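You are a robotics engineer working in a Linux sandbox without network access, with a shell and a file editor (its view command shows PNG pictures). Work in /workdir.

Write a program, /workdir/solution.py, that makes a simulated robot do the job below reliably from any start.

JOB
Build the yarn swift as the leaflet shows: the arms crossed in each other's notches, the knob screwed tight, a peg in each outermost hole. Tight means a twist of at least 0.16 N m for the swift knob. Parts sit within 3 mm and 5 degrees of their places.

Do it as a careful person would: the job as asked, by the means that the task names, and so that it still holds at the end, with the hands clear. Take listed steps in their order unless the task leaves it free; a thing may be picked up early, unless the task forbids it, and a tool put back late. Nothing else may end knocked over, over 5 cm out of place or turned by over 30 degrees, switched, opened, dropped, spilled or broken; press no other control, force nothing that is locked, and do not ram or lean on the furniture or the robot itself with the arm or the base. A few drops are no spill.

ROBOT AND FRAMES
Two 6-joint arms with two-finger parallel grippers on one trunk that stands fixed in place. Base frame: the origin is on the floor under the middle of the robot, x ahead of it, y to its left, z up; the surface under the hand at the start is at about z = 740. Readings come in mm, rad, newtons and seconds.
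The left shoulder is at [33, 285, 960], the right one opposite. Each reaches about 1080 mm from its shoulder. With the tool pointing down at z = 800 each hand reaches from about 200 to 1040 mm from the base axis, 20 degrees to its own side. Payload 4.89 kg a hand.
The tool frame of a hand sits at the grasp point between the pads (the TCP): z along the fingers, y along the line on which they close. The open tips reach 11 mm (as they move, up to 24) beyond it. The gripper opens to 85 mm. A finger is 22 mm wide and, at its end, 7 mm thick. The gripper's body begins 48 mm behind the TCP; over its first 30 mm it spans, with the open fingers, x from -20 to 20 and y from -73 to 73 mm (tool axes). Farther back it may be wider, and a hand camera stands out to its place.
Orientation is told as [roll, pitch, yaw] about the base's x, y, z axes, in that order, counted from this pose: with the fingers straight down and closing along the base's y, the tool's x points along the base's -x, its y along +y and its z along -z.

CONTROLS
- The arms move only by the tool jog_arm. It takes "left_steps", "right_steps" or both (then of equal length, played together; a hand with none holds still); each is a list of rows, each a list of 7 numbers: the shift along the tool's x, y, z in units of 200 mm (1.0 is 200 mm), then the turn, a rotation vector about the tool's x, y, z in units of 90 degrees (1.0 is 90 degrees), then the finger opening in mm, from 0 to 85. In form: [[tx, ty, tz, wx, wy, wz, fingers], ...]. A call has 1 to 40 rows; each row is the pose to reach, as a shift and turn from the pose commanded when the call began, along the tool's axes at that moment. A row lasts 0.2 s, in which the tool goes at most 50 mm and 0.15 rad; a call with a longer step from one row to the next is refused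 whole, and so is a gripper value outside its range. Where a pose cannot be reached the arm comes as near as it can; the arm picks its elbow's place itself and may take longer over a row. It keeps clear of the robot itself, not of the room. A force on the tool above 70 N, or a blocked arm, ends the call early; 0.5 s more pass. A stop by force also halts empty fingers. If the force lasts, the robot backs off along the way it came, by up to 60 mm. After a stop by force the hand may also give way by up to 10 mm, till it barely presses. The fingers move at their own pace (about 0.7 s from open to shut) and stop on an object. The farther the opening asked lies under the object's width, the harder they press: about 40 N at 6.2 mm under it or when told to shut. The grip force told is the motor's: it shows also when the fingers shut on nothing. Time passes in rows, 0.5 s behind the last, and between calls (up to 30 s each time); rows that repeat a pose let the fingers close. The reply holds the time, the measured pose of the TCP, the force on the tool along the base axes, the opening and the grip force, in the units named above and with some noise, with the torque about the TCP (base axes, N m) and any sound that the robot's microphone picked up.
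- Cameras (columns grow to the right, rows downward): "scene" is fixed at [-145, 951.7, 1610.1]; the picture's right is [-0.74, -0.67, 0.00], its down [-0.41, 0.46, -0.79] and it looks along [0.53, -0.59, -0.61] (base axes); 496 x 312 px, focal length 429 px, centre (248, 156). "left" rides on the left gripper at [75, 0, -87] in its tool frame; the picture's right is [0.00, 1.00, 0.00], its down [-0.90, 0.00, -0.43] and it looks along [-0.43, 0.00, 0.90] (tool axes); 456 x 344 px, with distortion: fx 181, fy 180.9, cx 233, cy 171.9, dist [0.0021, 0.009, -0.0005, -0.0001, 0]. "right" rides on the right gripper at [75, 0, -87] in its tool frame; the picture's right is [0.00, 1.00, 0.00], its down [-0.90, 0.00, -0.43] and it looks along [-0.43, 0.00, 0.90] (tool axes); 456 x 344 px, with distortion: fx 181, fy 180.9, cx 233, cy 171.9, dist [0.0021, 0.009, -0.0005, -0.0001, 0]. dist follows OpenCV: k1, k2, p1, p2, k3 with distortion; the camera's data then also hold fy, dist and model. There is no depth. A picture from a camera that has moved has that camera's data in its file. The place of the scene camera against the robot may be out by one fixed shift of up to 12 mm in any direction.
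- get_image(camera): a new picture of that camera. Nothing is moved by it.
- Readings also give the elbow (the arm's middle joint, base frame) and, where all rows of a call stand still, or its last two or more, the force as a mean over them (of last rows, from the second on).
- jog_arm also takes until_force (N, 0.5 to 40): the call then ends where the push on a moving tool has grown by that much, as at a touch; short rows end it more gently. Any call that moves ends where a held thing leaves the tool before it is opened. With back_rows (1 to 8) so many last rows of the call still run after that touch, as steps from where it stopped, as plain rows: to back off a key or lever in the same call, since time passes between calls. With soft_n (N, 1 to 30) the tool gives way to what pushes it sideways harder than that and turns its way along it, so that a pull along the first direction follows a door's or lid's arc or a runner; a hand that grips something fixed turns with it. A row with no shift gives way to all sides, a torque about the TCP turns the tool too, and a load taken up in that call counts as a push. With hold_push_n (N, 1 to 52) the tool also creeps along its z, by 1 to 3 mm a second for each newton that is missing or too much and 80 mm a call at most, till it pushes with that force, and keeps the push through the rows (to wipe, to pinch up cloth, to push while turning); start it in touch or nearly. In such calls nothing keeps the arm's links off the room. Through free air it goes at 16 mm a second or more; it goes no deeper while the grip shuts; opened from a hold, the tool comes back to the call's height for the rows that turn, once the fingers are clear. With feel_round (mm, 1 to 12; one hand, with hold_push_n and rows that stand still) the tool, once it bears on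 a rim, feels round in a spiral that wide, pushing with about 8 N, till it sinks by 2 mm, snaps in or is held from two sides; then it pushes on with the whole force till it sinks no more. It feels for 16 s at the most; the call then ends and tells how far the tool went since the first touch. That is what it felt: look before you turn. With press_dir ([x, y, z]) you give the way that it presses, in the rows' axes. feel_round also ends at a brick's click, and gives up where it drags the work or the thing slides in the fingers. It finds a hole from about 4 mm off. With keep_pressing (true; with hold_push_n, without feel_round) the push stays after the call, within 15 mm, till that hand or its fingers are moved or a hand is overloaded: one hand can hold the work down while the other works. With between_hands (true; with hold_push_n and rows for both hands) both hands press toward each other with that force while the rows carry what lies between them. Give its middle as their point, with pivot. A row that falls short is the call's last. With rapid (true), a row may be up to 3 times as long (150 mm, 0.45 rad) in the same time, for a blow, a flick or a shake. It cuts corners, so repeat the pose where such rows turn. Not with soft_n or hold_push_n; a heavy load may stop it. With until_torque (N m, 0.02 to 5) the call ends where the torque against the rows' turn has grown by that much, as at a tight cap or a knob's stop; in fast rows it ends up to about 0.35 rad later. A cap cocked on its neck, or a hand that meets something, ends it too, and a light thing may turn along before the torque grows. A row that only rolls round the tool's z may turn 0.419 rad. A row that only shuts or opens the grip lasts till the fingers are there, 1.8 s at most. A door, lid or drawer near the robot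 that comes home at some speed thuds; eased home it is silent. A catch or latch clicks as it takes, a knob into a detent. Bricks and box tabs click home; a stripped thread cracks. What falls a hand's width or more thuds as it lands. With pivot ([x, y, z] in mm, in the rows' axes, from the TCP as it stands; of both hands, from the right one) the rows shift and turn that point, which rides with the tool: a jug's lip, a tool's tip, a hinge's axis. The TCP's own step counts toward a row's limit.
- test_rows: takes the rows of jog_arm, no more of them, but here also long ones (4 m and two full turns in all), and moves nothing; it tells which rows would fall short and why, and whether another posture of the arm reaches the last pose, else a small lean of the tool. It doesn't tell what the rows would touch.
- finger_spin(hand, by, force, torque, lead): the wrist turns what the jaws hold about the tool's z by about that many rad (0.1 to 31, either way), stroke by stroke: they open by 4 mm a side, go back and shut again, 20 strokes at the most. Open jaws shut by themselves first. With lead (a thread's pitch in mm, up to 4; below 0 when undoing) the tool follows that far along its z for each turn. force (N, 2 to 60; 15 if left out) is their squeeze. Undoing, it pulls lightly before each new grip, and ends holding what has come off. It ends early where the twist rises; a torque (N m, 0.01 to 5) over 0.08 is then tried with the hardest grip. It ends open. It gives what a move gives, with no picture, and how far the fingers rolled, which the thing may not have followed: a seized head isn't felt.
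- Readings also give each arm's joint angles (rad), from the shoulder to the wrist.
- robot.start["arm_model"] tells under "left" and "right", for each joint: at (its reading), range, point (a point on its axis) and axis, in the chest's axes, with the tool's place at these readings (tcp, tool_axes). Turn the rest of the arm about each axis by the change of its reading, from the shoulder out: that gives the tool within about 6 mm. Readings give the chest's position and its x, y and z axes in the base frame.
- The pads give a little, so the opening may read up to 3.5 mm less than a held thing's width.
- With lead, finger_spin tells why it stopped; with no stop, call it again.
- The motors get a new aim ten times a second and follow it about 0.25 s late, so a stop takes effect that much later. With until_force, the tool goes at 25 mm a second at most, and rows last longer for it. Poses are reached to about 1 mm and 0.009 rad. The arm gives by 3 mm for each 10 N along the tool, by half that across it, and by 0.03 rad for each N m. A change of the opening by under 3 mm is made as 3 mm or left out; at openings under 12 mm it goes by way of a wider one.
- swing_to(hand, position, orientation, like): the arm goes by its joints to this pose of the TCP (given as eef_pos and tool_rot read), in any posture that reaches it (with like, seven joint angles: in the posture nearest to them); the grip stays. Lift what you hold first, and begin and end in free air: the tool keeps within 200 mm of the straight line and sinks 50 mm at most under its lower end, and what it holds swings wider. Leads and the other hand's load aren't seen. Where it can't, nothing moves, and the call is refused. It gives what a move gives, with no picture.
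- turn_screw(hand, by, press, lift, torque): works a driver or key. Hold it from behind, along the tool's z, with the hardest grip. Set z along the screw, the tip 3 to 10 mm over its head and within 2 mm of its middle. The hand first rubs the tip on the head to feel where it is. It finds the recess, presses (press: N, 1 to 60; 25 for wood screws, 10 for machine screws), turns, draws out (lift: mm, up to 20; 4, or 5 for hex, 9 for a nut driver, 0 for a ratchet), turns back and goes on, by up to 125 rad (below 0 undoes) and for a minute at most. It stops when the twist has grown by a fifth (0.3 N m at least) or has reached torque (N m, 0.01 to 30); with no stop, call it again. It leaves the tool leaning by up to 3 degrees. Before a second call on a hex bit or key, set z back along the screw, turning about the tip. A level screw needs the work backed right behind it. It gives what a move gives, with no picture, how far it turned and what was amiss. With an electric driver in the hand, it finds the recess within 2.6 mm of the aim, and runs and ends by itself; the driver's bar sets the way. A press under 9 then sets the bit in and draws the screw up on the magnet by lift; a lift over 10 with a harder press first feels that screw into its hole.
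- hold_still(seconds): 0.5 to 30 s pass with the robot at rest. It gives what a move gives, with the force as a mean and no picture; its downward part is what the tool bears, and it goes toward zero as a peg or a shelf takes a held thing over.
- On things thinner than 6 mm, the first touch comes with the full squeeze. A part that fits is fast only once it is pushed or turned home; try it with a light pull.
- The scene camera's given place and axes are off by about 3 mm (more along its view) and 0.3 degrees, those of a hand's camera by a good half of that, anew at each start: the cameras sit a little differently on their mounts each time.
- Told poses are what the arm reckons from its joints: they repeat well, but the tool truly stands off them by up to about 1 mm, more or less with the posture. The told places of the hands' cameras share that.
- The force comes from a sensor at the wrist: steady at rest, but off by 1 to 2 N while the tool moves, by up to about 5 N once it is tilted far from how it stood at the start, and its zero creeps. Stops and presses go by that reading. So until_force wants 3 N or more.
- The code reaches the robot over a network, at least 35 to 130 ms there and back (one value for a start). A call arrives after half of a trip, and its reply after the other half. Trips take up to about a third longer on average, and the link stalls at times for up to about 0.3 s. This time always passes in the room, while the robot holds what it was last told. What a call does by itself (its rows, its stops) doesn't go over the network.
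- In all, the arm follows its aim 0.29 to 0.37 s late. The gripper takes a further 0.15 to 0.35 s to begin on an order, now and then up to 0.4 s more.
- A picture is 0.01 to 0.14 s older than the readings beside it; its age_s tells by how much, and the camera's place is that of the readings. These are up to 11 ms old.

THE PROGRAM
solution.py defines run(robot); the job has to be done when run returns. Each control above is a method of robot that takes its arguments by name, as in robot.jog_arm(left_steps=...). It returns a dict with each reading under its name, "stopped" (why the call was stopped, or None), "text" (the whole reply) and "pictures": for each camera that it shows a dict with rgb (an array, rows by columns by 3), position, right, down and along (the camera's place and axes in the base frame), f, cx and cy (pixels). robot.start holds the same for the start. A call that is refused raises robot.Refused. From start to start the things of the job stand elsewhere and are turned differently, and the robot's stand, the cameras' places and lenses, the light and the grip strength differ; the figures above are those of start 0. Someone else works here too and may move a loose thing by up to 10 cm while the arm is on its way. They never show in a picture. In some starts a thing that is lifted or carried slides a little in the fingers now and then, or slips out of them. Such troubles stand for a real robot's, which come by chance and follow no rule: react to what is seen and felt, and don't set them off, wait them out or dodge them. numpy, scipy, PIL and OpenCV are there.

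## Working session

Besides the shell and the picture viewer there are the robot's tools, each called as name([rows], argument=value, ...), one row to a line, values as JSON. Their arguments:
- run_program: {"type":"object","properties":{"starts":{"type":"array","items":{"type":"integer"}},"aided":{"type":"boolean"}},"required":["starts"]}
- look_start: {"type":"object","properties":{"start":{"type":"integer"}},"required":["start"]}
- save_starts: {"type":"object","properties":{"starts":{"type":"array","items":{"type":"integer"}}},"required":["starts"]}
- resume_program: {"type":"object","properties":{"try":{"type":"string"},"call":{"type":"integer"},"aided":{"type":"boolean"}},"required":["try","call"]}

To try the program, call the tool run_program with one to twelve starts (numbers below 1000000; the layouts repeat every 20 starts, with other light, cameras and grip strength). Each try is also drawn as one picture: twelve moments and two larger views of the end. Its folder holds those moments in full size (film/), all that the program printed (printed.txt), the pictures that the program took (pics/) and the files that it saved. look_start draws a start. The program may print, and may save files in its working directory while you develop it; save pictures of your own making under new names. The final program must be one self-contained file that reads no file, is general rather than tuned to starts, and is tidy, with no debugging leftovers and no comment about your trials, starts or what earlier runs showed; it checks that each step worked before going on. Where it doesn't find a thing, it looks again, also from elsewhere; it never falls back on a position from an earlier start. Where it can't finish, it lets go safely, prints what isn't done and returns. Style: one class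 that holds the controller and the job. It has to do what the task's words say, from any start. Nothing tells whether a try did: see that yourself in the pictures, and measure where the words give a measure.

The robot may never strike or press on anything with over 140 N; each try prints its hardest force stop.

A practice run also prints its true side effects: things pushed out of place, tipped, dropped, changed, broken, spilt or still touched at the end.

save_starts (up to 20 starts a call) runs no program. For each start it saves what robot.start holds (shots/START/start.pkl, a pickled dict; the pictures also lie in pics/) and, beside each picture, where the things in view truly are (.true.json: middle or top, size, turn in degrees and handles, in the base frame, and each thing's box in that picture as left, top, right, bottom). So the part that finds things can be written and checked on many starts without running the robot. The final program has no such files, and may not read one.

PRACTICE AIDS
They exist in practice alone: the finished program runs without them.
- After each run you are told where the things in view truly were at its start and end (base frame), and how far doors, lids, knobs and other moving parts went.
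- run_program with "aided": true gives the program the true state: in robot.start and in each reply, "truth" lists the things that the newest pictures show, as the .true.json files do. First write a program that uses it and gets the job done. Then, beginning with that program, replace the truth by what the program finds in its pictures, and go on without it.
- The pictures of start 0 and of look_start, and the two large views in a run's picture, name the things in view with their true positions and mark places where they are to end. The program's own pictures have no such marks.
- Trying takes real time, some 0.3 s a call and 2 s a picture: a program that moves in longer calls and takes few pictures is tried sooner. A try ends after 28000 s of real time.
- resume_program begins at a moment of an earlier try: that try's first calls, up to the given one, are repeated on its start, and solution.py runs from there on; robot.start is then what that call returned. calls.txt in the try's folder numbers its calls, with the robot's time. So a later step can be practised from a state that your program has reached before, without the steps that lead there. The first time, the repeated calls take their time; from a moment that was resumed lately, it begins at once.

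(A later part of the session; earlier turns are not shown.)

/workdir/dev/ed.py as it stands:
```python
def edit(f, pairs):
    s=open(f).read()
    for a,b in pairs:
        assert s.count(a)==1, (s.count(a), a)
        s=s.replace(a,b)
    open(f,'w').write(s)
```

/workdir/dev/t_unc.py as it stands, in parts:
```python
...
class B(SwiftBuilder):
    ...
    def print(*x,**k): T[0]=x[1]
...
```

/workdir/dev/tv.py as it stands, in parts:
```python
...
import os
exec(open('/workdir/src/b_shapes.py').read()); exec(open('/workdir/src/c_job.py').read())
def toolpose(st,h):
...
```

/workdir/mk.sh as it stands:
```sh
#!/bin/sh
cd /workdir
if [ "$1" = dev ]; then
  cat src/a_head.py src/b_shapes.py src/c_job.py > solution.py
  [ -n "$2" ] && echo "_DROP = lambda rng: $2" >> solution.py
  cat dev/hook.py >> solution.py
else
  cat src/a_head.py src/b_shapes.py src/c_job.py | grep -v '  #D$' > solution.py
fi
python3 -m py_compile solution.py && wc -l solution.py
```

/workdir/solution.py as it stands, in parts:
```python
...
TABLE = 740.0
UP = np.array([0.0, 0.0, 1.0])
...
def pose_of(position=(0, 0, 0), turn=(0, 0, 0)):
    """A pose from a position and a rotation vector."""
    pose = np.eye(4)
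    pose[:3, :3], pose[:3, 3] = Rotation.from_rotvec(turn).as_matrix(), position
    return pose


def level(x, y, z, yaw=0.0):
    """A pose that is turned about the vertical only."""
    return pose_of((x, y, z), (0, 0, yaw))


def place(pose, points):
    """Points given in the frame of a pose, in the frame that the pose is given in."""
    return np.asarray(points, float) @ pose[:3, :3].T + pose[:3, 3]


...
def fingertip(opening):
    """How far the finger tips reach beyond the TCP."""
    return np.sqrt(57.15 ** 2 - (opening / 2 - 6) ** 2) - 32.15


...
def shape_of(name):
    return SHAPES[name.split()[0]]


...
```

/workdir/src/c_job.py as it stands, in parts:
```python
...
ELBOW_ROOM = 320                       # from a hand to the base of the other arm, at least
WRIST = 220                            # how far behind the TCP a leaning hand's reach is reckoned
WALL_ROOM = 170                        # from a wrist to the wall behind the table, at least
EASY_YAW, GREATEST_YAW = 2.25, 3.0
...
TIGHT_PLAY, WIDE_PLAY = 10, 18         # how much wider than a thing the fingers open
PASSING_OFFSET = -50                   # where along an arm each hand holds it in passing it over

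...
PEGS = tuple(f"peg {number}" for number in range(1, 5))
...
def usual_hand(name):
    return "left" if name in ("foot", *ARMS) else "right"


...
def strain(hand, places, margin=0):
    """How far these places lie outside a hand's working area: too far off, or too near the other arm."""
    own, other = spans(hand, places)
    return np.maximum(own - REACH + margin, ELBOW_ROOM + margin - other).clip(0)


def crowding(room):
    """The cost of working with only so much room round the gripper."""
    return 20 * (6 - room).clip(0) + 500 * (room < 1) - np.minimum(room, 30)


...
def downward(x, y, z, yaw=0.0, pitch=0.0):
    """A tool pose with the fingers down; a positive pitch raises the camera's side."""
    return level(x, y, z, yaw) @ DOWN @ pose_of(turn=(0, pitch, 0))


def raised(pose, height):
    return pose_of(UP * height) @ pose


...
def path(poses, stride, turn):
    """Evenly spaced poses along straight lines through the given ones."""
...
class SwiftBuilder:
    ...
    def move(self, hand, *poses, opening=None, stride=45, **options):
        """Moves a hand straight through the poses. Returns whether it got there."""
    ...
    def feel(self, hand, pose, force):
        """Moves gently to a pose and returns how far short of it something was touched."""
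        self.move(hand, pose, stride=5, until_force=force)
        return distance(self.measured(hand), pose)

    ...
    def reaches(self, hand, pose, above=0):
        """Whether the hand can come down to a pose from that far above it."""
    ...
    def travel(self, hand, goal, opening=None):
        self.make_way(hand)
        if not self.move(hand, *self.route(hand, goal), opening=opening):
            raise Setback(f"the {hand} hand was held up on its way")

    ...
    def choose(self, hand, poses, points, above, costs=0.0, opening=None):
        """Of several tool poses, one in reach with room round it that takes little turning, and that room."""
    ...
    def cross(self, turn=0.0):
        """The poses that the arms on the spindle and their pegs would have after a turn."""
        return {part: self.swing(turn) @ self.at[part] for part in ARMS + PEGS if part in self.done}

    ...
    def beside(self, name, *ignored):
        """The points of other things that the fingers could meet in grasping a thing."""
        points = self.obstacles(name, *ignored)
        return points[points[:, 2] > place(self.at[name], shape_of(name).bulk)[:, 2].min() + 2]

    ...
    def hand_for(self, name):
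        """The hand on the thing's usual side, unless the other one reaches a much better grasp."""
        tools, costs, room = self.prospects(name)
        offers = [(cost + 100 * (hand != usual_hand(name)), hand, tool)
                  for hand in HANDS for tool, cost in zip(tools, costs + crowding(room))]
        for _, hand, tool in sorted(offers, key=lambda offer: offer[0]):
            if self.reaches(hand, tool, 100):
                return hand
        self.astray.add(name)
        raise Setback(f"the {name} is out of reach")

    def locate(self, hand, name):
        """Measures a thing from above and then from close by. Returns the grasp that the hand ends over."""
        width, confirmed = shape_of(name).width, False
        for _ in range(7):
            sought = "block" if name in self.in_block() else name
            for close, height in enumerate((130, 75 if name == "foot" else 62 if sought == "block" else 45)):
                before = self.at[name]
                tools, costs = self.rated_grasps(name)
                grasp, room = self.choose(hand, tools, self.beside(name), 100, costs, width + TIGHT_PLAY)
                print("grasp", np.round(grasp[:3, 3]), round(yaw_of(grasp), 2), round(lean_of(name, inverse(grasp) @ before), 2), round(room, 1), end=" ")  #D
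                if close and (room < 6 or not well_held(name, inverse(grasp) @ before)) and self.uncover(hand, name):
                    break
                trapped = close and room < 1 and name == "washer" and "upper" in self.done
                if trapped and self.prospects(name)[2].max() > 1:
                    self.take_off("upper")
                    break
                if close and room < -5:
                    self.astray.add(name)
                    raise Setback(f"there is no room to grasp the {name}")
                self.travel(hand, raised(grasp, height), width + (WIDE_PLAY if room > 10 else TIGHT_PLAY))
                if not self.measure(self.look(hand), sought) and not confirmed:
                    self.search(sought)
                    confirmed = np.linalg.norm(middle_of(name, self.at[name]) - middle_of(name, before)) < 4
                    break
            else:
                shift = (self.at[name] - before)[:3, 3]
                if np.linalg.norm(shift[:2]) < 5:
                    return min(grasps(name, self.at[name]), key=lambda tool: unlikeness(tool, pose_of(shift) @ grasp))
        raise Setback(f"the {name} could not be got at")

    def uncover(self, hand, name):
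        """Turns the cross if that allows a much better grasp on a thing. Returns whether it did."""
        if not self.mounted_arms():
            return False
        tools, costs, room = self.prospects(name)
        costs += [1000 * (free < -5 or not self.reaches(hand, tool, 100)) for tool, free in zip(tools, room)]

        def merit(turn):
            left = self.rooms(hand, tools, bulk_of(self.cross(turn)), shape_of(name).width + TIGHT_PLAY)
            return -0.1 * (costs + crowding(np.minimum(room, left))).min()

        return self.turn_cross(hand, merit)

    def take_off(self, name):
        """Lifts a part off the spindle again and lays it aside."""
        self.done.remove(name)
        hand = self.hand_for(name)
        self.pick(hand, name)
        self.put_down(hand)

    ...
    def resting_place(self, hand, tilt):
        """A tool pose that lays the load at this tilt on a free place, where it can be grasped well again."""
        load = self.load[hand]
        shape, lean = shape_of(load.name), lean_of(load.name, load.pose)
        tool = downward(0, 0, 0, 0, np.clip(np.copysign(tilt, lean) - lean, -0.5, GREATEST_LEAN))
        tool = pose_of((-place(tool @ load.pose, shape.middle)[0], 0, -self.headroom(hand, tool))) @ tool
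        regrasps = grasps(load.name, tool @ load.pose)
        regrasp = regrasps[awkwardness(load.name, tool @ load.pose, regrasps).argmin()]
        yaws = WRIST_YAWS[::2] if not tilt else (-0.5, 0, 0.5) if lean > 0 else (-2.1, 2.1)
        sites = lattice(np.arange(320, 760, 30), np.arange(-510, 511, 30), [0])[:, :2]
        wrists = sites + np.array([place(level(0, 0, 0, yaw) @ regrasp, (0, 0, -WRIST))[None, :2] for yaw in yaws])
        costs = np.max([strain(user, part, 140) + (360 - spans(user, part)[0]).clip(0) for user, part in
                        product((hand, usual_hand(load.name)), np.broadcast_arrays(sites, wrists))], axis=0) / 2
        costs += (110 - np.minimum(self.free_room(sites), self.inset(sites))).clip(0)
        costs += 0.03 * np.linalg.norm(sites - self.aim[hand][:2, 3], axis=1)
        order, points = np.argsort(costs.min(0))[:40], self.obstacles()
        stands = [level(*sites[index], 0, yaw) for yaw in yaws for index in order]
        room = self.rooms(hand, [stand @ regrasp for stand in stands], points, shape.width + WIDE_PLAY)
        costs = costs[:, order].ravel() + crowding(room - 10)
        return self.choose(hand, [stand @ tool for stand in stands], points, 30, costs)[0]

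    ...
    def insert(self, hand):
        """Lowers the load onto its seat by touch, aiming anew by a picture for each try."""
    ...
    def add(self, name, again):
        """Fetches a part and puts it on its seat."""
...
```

View /workdir/dev/a.png

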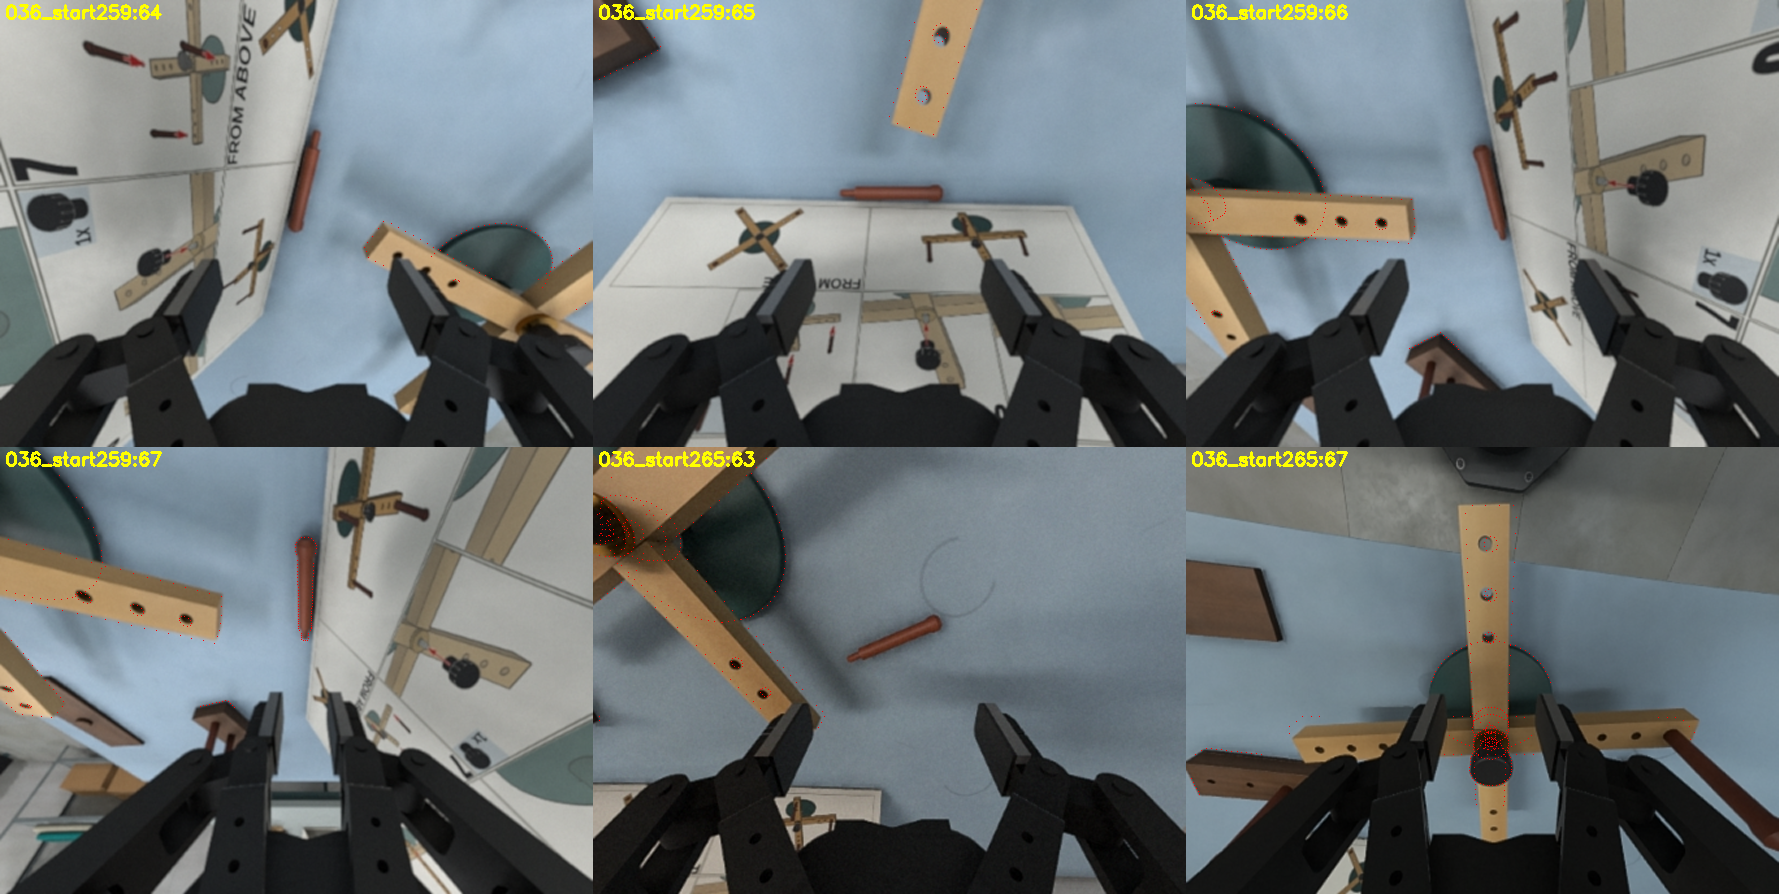

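```bash
cd /workdir; cat dev/state.sh; cat > /tmp/e.py <<'E'
import sys; sys.path.insert(0,'/workdir/dev')
from ed import edit
edit('/workdir/src/c_job.py',[
('''        offers = [(cost + 100 * (hand != usual_hand(name)), hand, tool)
                  for hand in HANDS for tool, cost in zip(tools, costs + crowding(room))]
        for _, hand, tool in sorted(offers, key=lambda offer: offer[0]):
            if self.reaches(hand, tool, 100):
''','''        offers = [(cost + 100 * (hand != usual_hand(name)) + 2 * strain(hand, wrist_of(tool), 60), hand, tool)
                  for hand in HANDS for tool, cost in zip(tools, costs + crowding(room))]
        for _, hand, tool in sorted(offers, key=lambda offer: offer[0]):
            if self.reaches(hand, tool, OVERHEAD):
'''),
('''enumerate((130, 75 if''','''enumerate((OVERHEAD, 75 if'''),
('''self.choose(hand, tools, self.beside(name), 100, costs, width + TIGHT_PLAY)''','''self.choose(hand, tools, self.beside(name), OVERHEAD, costs, width + TIGHT_PLAY)'''),
('''        costs += [1000 * (free < -5 or not self.reaches(hand, tool, 100)) for''','''        costs += [1000 * (free < -5 or not self.reaches(hand, tool, OVERHEAD)) for'''),
('''WRIST = 220                            # how far behind the TCP a leaning hand's reach is reckoned
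''',''),
('''PASSING_OFFSET = -50 ''','''OVERHEAD = 130                         # how high over its grasp a thing is first looked at
PASSING_OFFSET = -50 '''),
('''def crowding(room):''','''def wrist_of(tool):
    """The place on the table that a hand's reach goes by; it lies behind a hand that leans."""
    return place(tool, (0, 0, -220))[:2]


def crowding(room):'''),
('''np.array([place(level(0, 0, 0, yaw) @ regrasp, (0, 0, -WRIST))[None, :2] for yaw in yaws])''','''np.array([[wrist_of(level(0, 0, 0, yaw) @ regrasp)] for yaw in yaws])'''),
('''                if close and room < -5:
                    self.astray.add(name)
''','''                if close and room < 0 and name in PEGS and self.roll_out(hand, name):
                    break
                if close and room < -5:
                    self.astray.add(name)
'''),
('''    def take_off(self, name):''','''    def roll_out(self, hand, peg):
        """Rolls a peg away from what it lies against, under the shut finger tips. Returns whether it could."""
        pose, points = self.at[peg], self.beside(peg)
        middle, across = place(pose, shape_of(peg).hold), np.cross(pose[:3, 2], UP)
        away = max((across, -across), key=lambda side: cKDTree(points).query(middle + 25 * side)[0])
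        tools = [downward(*middle + UP * (7 + fingertip(0)), np.arctan2(side[1], side[0])) for side in (across, -across)]
        tool, room = self.choose(hand, tools, points, 45, opening=1)
        print("roll out", np.round(away, 2), round(room, 1))  #D
        if middle[2] > TABLE + 13 or room < -2:
            return False
        self.travel(hand, raised(tool, 45), 0)
        self.feel(hand, raised(tool, -3), 3)
        print("pressed", self.reading[hand + "_ft_force"], self.reading[hand + "_eef_pos"], tool[2, 3])  #D
        self.move(hand, pose_of(18 * away) @ self.aim[hand], stride=3)
        print("rolled", self.reading[hand + "_ft_force"], self.reading[hand + "_eef_pos"])  #D
        self.move(hand, raised(self.aim[hand], 45), stride=10)
        self.at[peg] = pose_of(9 * away) @ pose
        return True

    def take_off(self, name):'''),
])
E
python3 /tmp/e.py && ./mk.sh && awk 'length>120' solution.py; ls runs/036_start259/s*peg* runs/036_start265/s*peg*
```

```text
#!/bin/sh
python3 -c "
s=open('$1','rb').read()
open('/workdir/solution.py','a').write(f'\n_STATE={s!r}\n')"
1679 solution.py
        tools = [downward(*middle + UP * (7 + fingertip(0)), np.arctan2(side[1], side[0])) for side in (across, -across)]
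runs/036_start259/s211_peg1.pkl
runs/036_start259/s258_peg2.pkl
runs/036_start259/s274_peg2.pkl
runs/036_start259/s328_peg2.pkl
runs/036_start259/s377_peg2.pkl
runs/036_start259/s426_peg2.pkl
runs/036_start259/s466_peg2.pkl
runs/036_start259/s515_peg2.pkl
runs/036_start259/s564_peg2.pkl
runs/036_start265/s246_peg1.pkl
runs/036_start265/s271_peg2.pkl
runs/036_start265/s287_peg2.pkl
runs/036_start265/s388_peg2.pkl
runs/036_start265/s444_peg2.pkl
runs/036_start265/s498_peg2.pkl
runs/036_start265/s552_peg2.pkl
runs/036_start265/s606_peg2.pkl
runs/036_start265/s660_peg2.pkl
```

```bash
cd /workdir; cat > /tmp/e.py <<'E'
import sys; sys.path.insert(0,'/workdir/dev')
from ed import edit
edit('/workdir/src/c_job.py',[
('''        away = max((across, -across), key=lambda side: cKDTree(points).query(middle + 25 * side)[0])
        tools = [downward(*middle + UP * (7 + fingertip(0)), np.arctan2(side[1], side[0])) for side in (across, -across)]
        tool, room = self.choose(hand, tools, points, 45, opening=1)
        print("roll out", np.round(away, 2), round(room, 1))  #D
        if middle[2] > TABLE + 13 or room < -2:
            return False
''','''        if middle[2] > TABLE + 13:
            return False
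        away = max((across, -across), key=lambda side: cKDTree(points).query(middle + 25 * side)[0])
        tools = [downward(*middle[:2], TABLE + 14 + fingertip(0), np.arctan2(y, x)) for x, y, _ in (across, -across)]
        tool, room = self.choose(hand, tools, points, 45, opening=1)
        print("roll out", np.round(away, 2), round(room, 1))  #D
        if room < -2:
            return False
'''),
])
E
python3 /tmp/e.py && ./mk.sh dev && dev/state.sh runs/036_start259/s328_peg2.pkl
```

```text
1770 solution.py
```

resume_program(try="036_start259", call=328, aided=true)

```text
start 259: the program ran to its end; ended at 1009 s after 449 calls; force stops 0; side effects: none; picture: runs/037_start259/film.png
truly, at the start (base frame, mm): 
truly, at the end (base frame, mm): swift foot middle [588.0, -48.0, 786.0], turned 9.0 degrees; bearing bush middle [588.0, -47.0, 791.0], turned -132.0 degrees; swift arm middle [588.0, -47.0, 806.0], turned -115.0 degrees; swift arm middle [588.0, -48.0, 806.0], turned -26.0 degrees; brass washer middle [588.0, -48.0, 817.0], turned -95.0 degrees; yarn peg middle [520.0, -192.0, 851.0], turned -131.0 degrees; yarn peg middle [733.0, -116.0, 850.0], turned -143.0 degrees; yarn peg middle [445.0, 21.0, 852.0], turned -78.0 degrees; yarn peg middle [656.0, 97.0, 851.0], turned -3.0 degrees; swift knob middle [588.0, -48.0, 835.0], turned -135.0 degrees; fittings board middle [461.0, -351.0, 748.0], turned -84.0 degrees
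peg 2 the peg 2 could not be got at | peg 2 the peg 2 has to be laid down first | peg 2 the fingers did not get hold of the peg 2 END t 1008.5 12
```

```bash
cd /workdir; head -70 runs/037_start259/log.txt | cut -c1-200
```

```text
-- peg 2 t 564.7 call 0
v1rc15 v2rc19 upper seen [ 0.7  0.  -0. ] 0.4 1.0
stage near peg 2 searched [ 823. -108.  740.] 0.93
v3rc23 v4rc27 v5rc31 peg 2 identified [ 825.6 -167.3  748.4] [-0.01  1.    0.02] 0.77
turn cross 0.0 3.0 3.0
grasp [825. -95. 768.] -1.56 -1.15 -13.3 v6rc36 peg 2 measured [ 825.5 -166.2  748.4] 0.83
grasp [ 825. -108.  768.] -1.56 -1.15 -13.3 turn cross 0.0 -203.0 -203.0
roll out [-1.   -0.01  0.  ] -1.1
pressed [-0.3, 0.7, 0.5] [825.7, -106.3, 777.9] 778.6841666605573
rolled [0.1, 0.5, 0.0] [807.2, -106.0, 777.6]
grasp [816. -94. 768.] -1.56 -1.15 -11.6 v7rc47 peg 2 measured [ 827.3 -166.4  748.4] 0.75
grasp [ 827. -106.  766.] -1.57 -1.55 -13.8 turn cross 0.0 -204.8 -204.8
roll out [-1. -0.  0.] -1.1
pressed [0.2, 0.8, 0.0] [827.1, -106.0, 777.8] 778.6841666605573
rolled [0.7, 1.1, 0.2] [809.3, -106.3, 777.8]
grasp [ 818. -119.  768.] -1.57 -1.95 -9.9 v8rc58 peg 2 measured [ 820.  -167.6  748.4] 0.94
grasp [ 819. -108.  771.] -1.55 -1.55 -11.3 turn cross 0.0 -200.7 -200.7
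roll out [-1.   -0.02  0.  ] 3.0
pressed [-0.6, 1.0, 0.4] [818.9, -107.5, 777.7] 778.6841666605573
rolled [0.7, 0.6, -0.1] [801.3, -107.7, 777.7]
grasp [ 810. -109.  773.] -1.55 -1.15 -4.9 v9rc69 peg 2 measured [ 816.5 -166.2  748.4] 0.95
grasp [814. -94. 768.] -1.54 -1.15 -9.0 turn cross 0.0 -194.0 -194.0
roll out [-1.   -0.04  0.  ] 7.3
pressed [0.1, 0.9, 0.2] [814.9, -106.5, 777.6] 778.6841666605573
rolled [0.3, 0.6, 0.2] [797.0, -106.8, 777.6]
grasp [ 805. -107.  766.] -1.54 -1.55 -3.3 v10rc80 peg 2 measured [ 809.4 -167.5  748.4] 0.92
grasp [ 807. -108.  771.] -1.52 -1.55 -3.0 turn cross 0.0 -83.2 -83.2
roll out [-1.   -0.05  0.  ] 14.6
pressed [-0.6, 1.4, 0.7] [806.8, -107.5, 777.8] 778.6841666605573
rolled [0.9, 1.1, -0.8] [789.2, -107.9, 777.7]
grasp [ 799. -140.  766.] -1.52 -1.55 -1.2 v11rc101 peg 2 measured [ 805.8 -167.6  748.4] 0.9
grasp [ 803. -122.  766.] -1.51 -1.55 -1.2 turn cross 0.0 -80.5 -80.5
roll out [-1.   -0.06  0.  ] 15.7
pressed [0.9, 0.6, 0.4] [801.8, -107.7, 777.5] 778.6841666605573
rolled [0.7, 0.7, 0.3] [784.0, -109.0, 777.8]
grasp [ 795. -140.  766.] -1.51 -1.55 1.0 v12rc136 peg 2 measured [ 798.8 -168.4  748.4] 0.89
grasp [ 797. -141.  766.] -1.49 -1.55 -0.7 turn cross -0.2 -79.9 -17.9
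v13rc185 foot seen [587.9 -48.5] 1.0
upper seen [ 0.9 -0.4  0.1] 0.0 0.96
v14rc188 foot seen [587.8 -48. ] 1.0
upper seen [ 0.8 -0.5  0.1] 0.0 0.99
v15rc194 foot seen [587.9 -48.5] 0.99
upper seen [0.8 0.2 0.1] 1.7 0.97
SETBACK peg 2 the peg 2 could not be got at
-- peg 2 t 746.3 call 194
v16rc198 v17rc202 v18rc206 foot seen [586.8 -48.3] 1.0
upper seen [ 0.6  0.6 -0.3] -0.0 0.97
shares [1. 1. 1.] shares [0. 0. 0.] shares [0.12 0.  ] shares [0. 0.] pegs counted 1
turn cross 0.0 3.0 3.0
grasp [792. -78. 768.] -1.49 -1.15 5.3 v19rc211 peg 2 measured [ 798.5 -167.   748.4] 0.81
grasp [791. -77. 768.] -1.49 -1.15 5.9 turn cross 0.0 -13.4 -13.4
v20rc257 peg 2 measured [ 798.5 -166.3  748.4] 0.9
draw out [0. 0. 0.]
SETBACK peg 2 the peg 2 has to be laid down first
-- peg 2 t 781.8 call 262
v21rc274 v22rc278 v23rc282 foot seen [587.  -48.2] 1.0
upper seen [ 0.6  0.6 -0.2] 0.1 0.98
shares [1. 1. 1.] shares [0. 0. 0.] shares [0. 0.] shares [0. 0.] pegs counted 1
v24rc286 v25rc290 stage near peg 2 searched [ 591. -513.  740.] 0.98
v26rc294 v27rc298 v28rc302 peg 2 identified [ 563.9 -463.3  746.8] [ 0.5  -0.87  0.02] 0.99
turn cross 0.0 3.0 3.0
grasp [ 597. -520.  766.] -1.05 0.75 57.9 v29rc307 peg 2 measured [ 563.8 -463.2  746.8] 0.95
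grasp [ 596. -520.  766.] -1.05 0.75 58.1 v30rc310 peg 2 measured [ 564.8 -464.7  746.8] 0.96
SETBACK peg 2 the fingers did not get hold of the peg 2
-- peg 2 t 853.4 call 315
v31rc321 v32rc325 v33rc329 foot seen [587. -48.] 1.0
upper seen [ 0.6  0.5 -0.3] 0.0 0.98
shares [1. 1. 1.] shares [0. 0. 0.] shares [0. 0.] shares [0. 0.] pegs counted 1
v34rc333 v35rc337 stage near peg 2 searched [ 499. -531.  740.] 0.98
v36rc341 v37rc345 v38rc349 peg 2 identified [ 443.6 -523.   747.5] [ 0.99 -0.13  0.02] 0.95
```

```bash
cd /workdir; cat > /tmp/e.py <<'E'
import sys; sys.path.insert(0,'/workdir/dev')
from ed import edit
edit('/workdir/src/c_job.py',[
('''        self.move(hand, pose_of(18 * away) @ self.aim[hand], stride=3)
''','''        pressed = raised(self.aim[hand], -1.2)
        self.move(hand, pressed, pose_of(20 * away) @ pressed, stride=3)
'''),
('''pose_of(9 * away) @ pose''','''pose_of(10 * away) @ pose'''),
])
E
python3 /tmp/e.py && ./mk.sh dev && dev/state.sh runs/036_start259/s328_peg2.pkl
```

```text
1771 solution.py
```

resume_program(try="036_start259", call=328, aided=true)

```text
start 259: the program ran to its end; ended at 871 s after 333 calls; force stops 0; side effects: none; picture: runs/038_start259/film.png
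truly, at the start (base frame, mm): 
truly, at the end (base frame, mm): swift foot middle [588.0, -48.0, 786.0], turned 9.0 degrees; swift arm middle [588.0, -48.0, 806.0], turned -116.0 degrees; swift arm middle [588.0, -48.0, 806.0], turned -26.0 degrees; brass washer middle [588.0, -48.0, 817.0], turned -95.0 degrees; yarn peg middle [519.0, -192.0, 851.0], turned -100.0 degrees; yarn peg middle [732.0, -118.0, 850.0], turned -70.0 degrees; yarn peg middle [444.0, 22.0, 852.0], turned 140.0 degrees; yarn peg middle [657.0, 97.0, 851.0], turned -3.0 degrees; swift knob middle [588.0, -48.0, 835.0], turned -135.0 degrees; fittings board middle [461.0, -351.0, 748.0], turned -84.0 degrees
peg 2 the peg 2 has to be laid down first END t 870.8 12
```

```bash
cd /workdir; head -48 runs/038_start259/log.txt | cut -c1-200; ./mk.sh dev && dev/state.sh runs/036_start265/s287_peg2.pkl
```

```text
-- peg 2 t 564.7 call 0
v1rc15 v2rc19 upper seen [ 0.7  0.1 -0. ] 0.4 1.0
stage near peg 2 searched [ 823. -108.  740.] 0.93
v3rc23 v4rc27 v5rc31 peg 2 identified [ 825.6 -167.   748.3] [-0.01  1.    0.02] 0.78
turn cross 0.0 3.0 3.0
grasp [825. -95. 768.] -1.56 -1.15 -13.4 v6rc36 peg 2 measured [ 825.1 -166.1  748.3] 0.81
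grasp [ 825. -108.  768.] -1.56 -1.15 -13.1 turn cross 0.0 -202.6 -202.6
roll out [-1.   -0.01  0.  ] -1.1
pressed [-0.3, 0.7, 0.4] [824.5, -106.2, 777.9] 778.6841666605573
rolled [0.0, 0.4, 2.0] [805.0, -106.6, 778.3]
grasp [815. -94. 768.] -1.56 -1.15 -10.3 v7rc47 peg 2 measured [ 818.9 -166.1  748.3] 0.86
grasp [ 818. -119.  768.] -1.55 -1.95 -9.7 turn cross 0.0 -200.3 -200.3
roll out [-1.   -0.02  0.  ] 4.1
pressed [0.1, 0.3, 0.9] [817.2, -105.6, 777.7] 778.6841666605573
rolled [0.2, 0.7, 2.9] [797.5, -106.4, 778.1]
grasp [ 807. -106.  771.] -1.55 -1.55 -3.6 v8rc58 peg 2 measured [ 807.5 -167.4  748.3] 0.94
grasp [ 804. -107.  766.] -1.51 -1.55 -3.3 turn cross 0.0 -82.7 -82.7
roll out [-1.   -0.06  0.  ] 17.0
pressed [-0.1, 0.8, 1.1] [804.6, -106.9, 778.4] 778.6841666605573
rolled [0.9, 0.1, 1.9] [784.5, -108.2, 777.8]
grasp [ 796. -140.  766.] -1.51 -1.55 0.2 v9rc90 peg 2 measured [ 799.3 -168.1  748.3] 0.76
grasp [ 797. -140.  766.] -1.49 -1.55 -1.2 turn cross -0.2 -80.9 -18.3
v10rc139 foot seen [587.9 -48.4] 1.0
upper seen [ 0.9 -0.4  0.1] 0.0 0.97
v11rc142 foot seen [587.7 -48. ] 1.0
upper seen [ 1.  -0.4  0.1] 0.0 0.96
v12rc148 foot seen [588.2 -48.3] 0.99
upper seen [0.8 0.2 0.1] 1.5 0.97
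grasp [792. -78. 768.] -1.49 -1.15 5.1 v13rc152 peg 2 measured [ 799.1 -167.4  748.3] 0.87
grasp [792. -77. 768.] -1.49 -1.15 5.6 turn cross 0.0 -14.2 -14.2
v14rc198 peg 2 measured [ 798.8 -166.5  748.3] 0.91
draw out [0. 0. 0.]
SETBACK peg 2 the peg 2 has to be laid down first
-- peg 2 t 709.7 call 203
v15rc215 v16rc219 v17rc223 foot seen [587.2 -48.2] 1.0
upper seen [ 0.6  0.6 -0.2] -0.1 0.98
shares [1. 1. 1.] shares [0. 0. 0.] shares [0. 0.] shares [0.] pegs counted 1
v18rc227 v19rc231 stage near peg 2 searched [ 590. -513.  740.] 0.98
v20rc235 v21rc239 v22rc243 peg 2 identified [ 562.8 -464.5  746.8] [ 0.51 -0.86  0.02] 0.97
turn cross 0.0 3.0 3.0
grasp [ 596. -521.  766.] -1.04 0.75 58.5 v23rc248 peg 2 measured [ 562.9 -464.5  746.8] 0.98
grasp [ 596. -521.  766.] -1.04 0.75 58.8 v24rc251 peg 2 measured [ 563.5 -465.7  746.8] 0.96
draw out [0. 0. 0.]
v25rc260 peg 2 in hand [-0.4 -0.1  1.3] 0.88 [-0.6 -0.1  1.5] [-39.2   0.1] 1.0
foot seen [588.2 -48.5] 1.0
upper seen [-0.1  0.5 -0.1] 0.5 0.99
correction [ 0.6 -0.2  1.2]
short -0.9 [-1.3, -1.4, 2.3] False
1771 solution.py
```

resume_program(try="036_start265", call=287, aided=true)

```text
start 265: the program ran to its end; ended at 695 s after 124 calls; force stops 0; side effects: none; picture: runs/039_start265/film.png
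truly, at the start (base frame, mm): swift foot middle [578.0, 30.0, 786.0], turned -164.0 degrees; bearing bush middle [520.0, -204.0, 754.0], turned -54.0 degrees; swift arm middle [675.0, 221.0, 749.0], turned -175.0 degrees; swift arm middle [672.0, 313.0, 749.0], turned 8.0 degrees; brass washer middle [501.0, -303.0, 758.0], turned -88.0 degrees; yarn peg middle [741.0, -180.0, 799.0], turned -93.0 degrees; yarn peg middle [739.0, -225.0, 799.0], turned -93.0 degrees; yarn peg middle [736.0, -270.0, 799.0], turned -93.0 degrees; yarn peg middle [734.0, -315.0, 799.0], turned -93.0 degrees; swift knob middle [489.0, -123.0, 754.0], turned 84.0 degrees; fittings board middle [501.0, -303.0, 748.0], turned -88.0 degrees; yarn peg block middle [738.0, -247.0, 751.0], turned -93.0 degrees
truly, at the end (base frame, mm): swift foot middle [578.0, 30.0, 786.0], turned -165.0 degrees; swift arm middle [578.0, 29.0, 806.0], turned -151.0 degrees; swift arm middle [578.0, 29.0, 806.0], turned -60.0 degrees; brass washer middle [578.0, 30.0, 817.0], turned -88.0 degrees; yarn peg middle [658.0, -109.0, 850.0], turned -63.0 degrees; yarn peg middle [437.0, -47.0, 851.0], turned -78.0 degrees; yarn peg middle [718.0, 105.0, 851.0], turned 135.0 degrees; yarn peg middle [498.0, 168.0, 852.0], turned -165.0 degrees; swift knob middle [578.0, 30.0, 835.0], turned 105.0 degrees
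 END t 695.1 12
```

```bash
cd /workdir; cp src/c_job.py dev/c_job_039.py; ./mk.sh dev '{str(n): rng.uniform(0.15, 0.98) for n in rng.choice(["knob","peg 1","peg 2","peg 3","peg 4"], 2, replace=False)}'
```

```text
1772 solution.py
```

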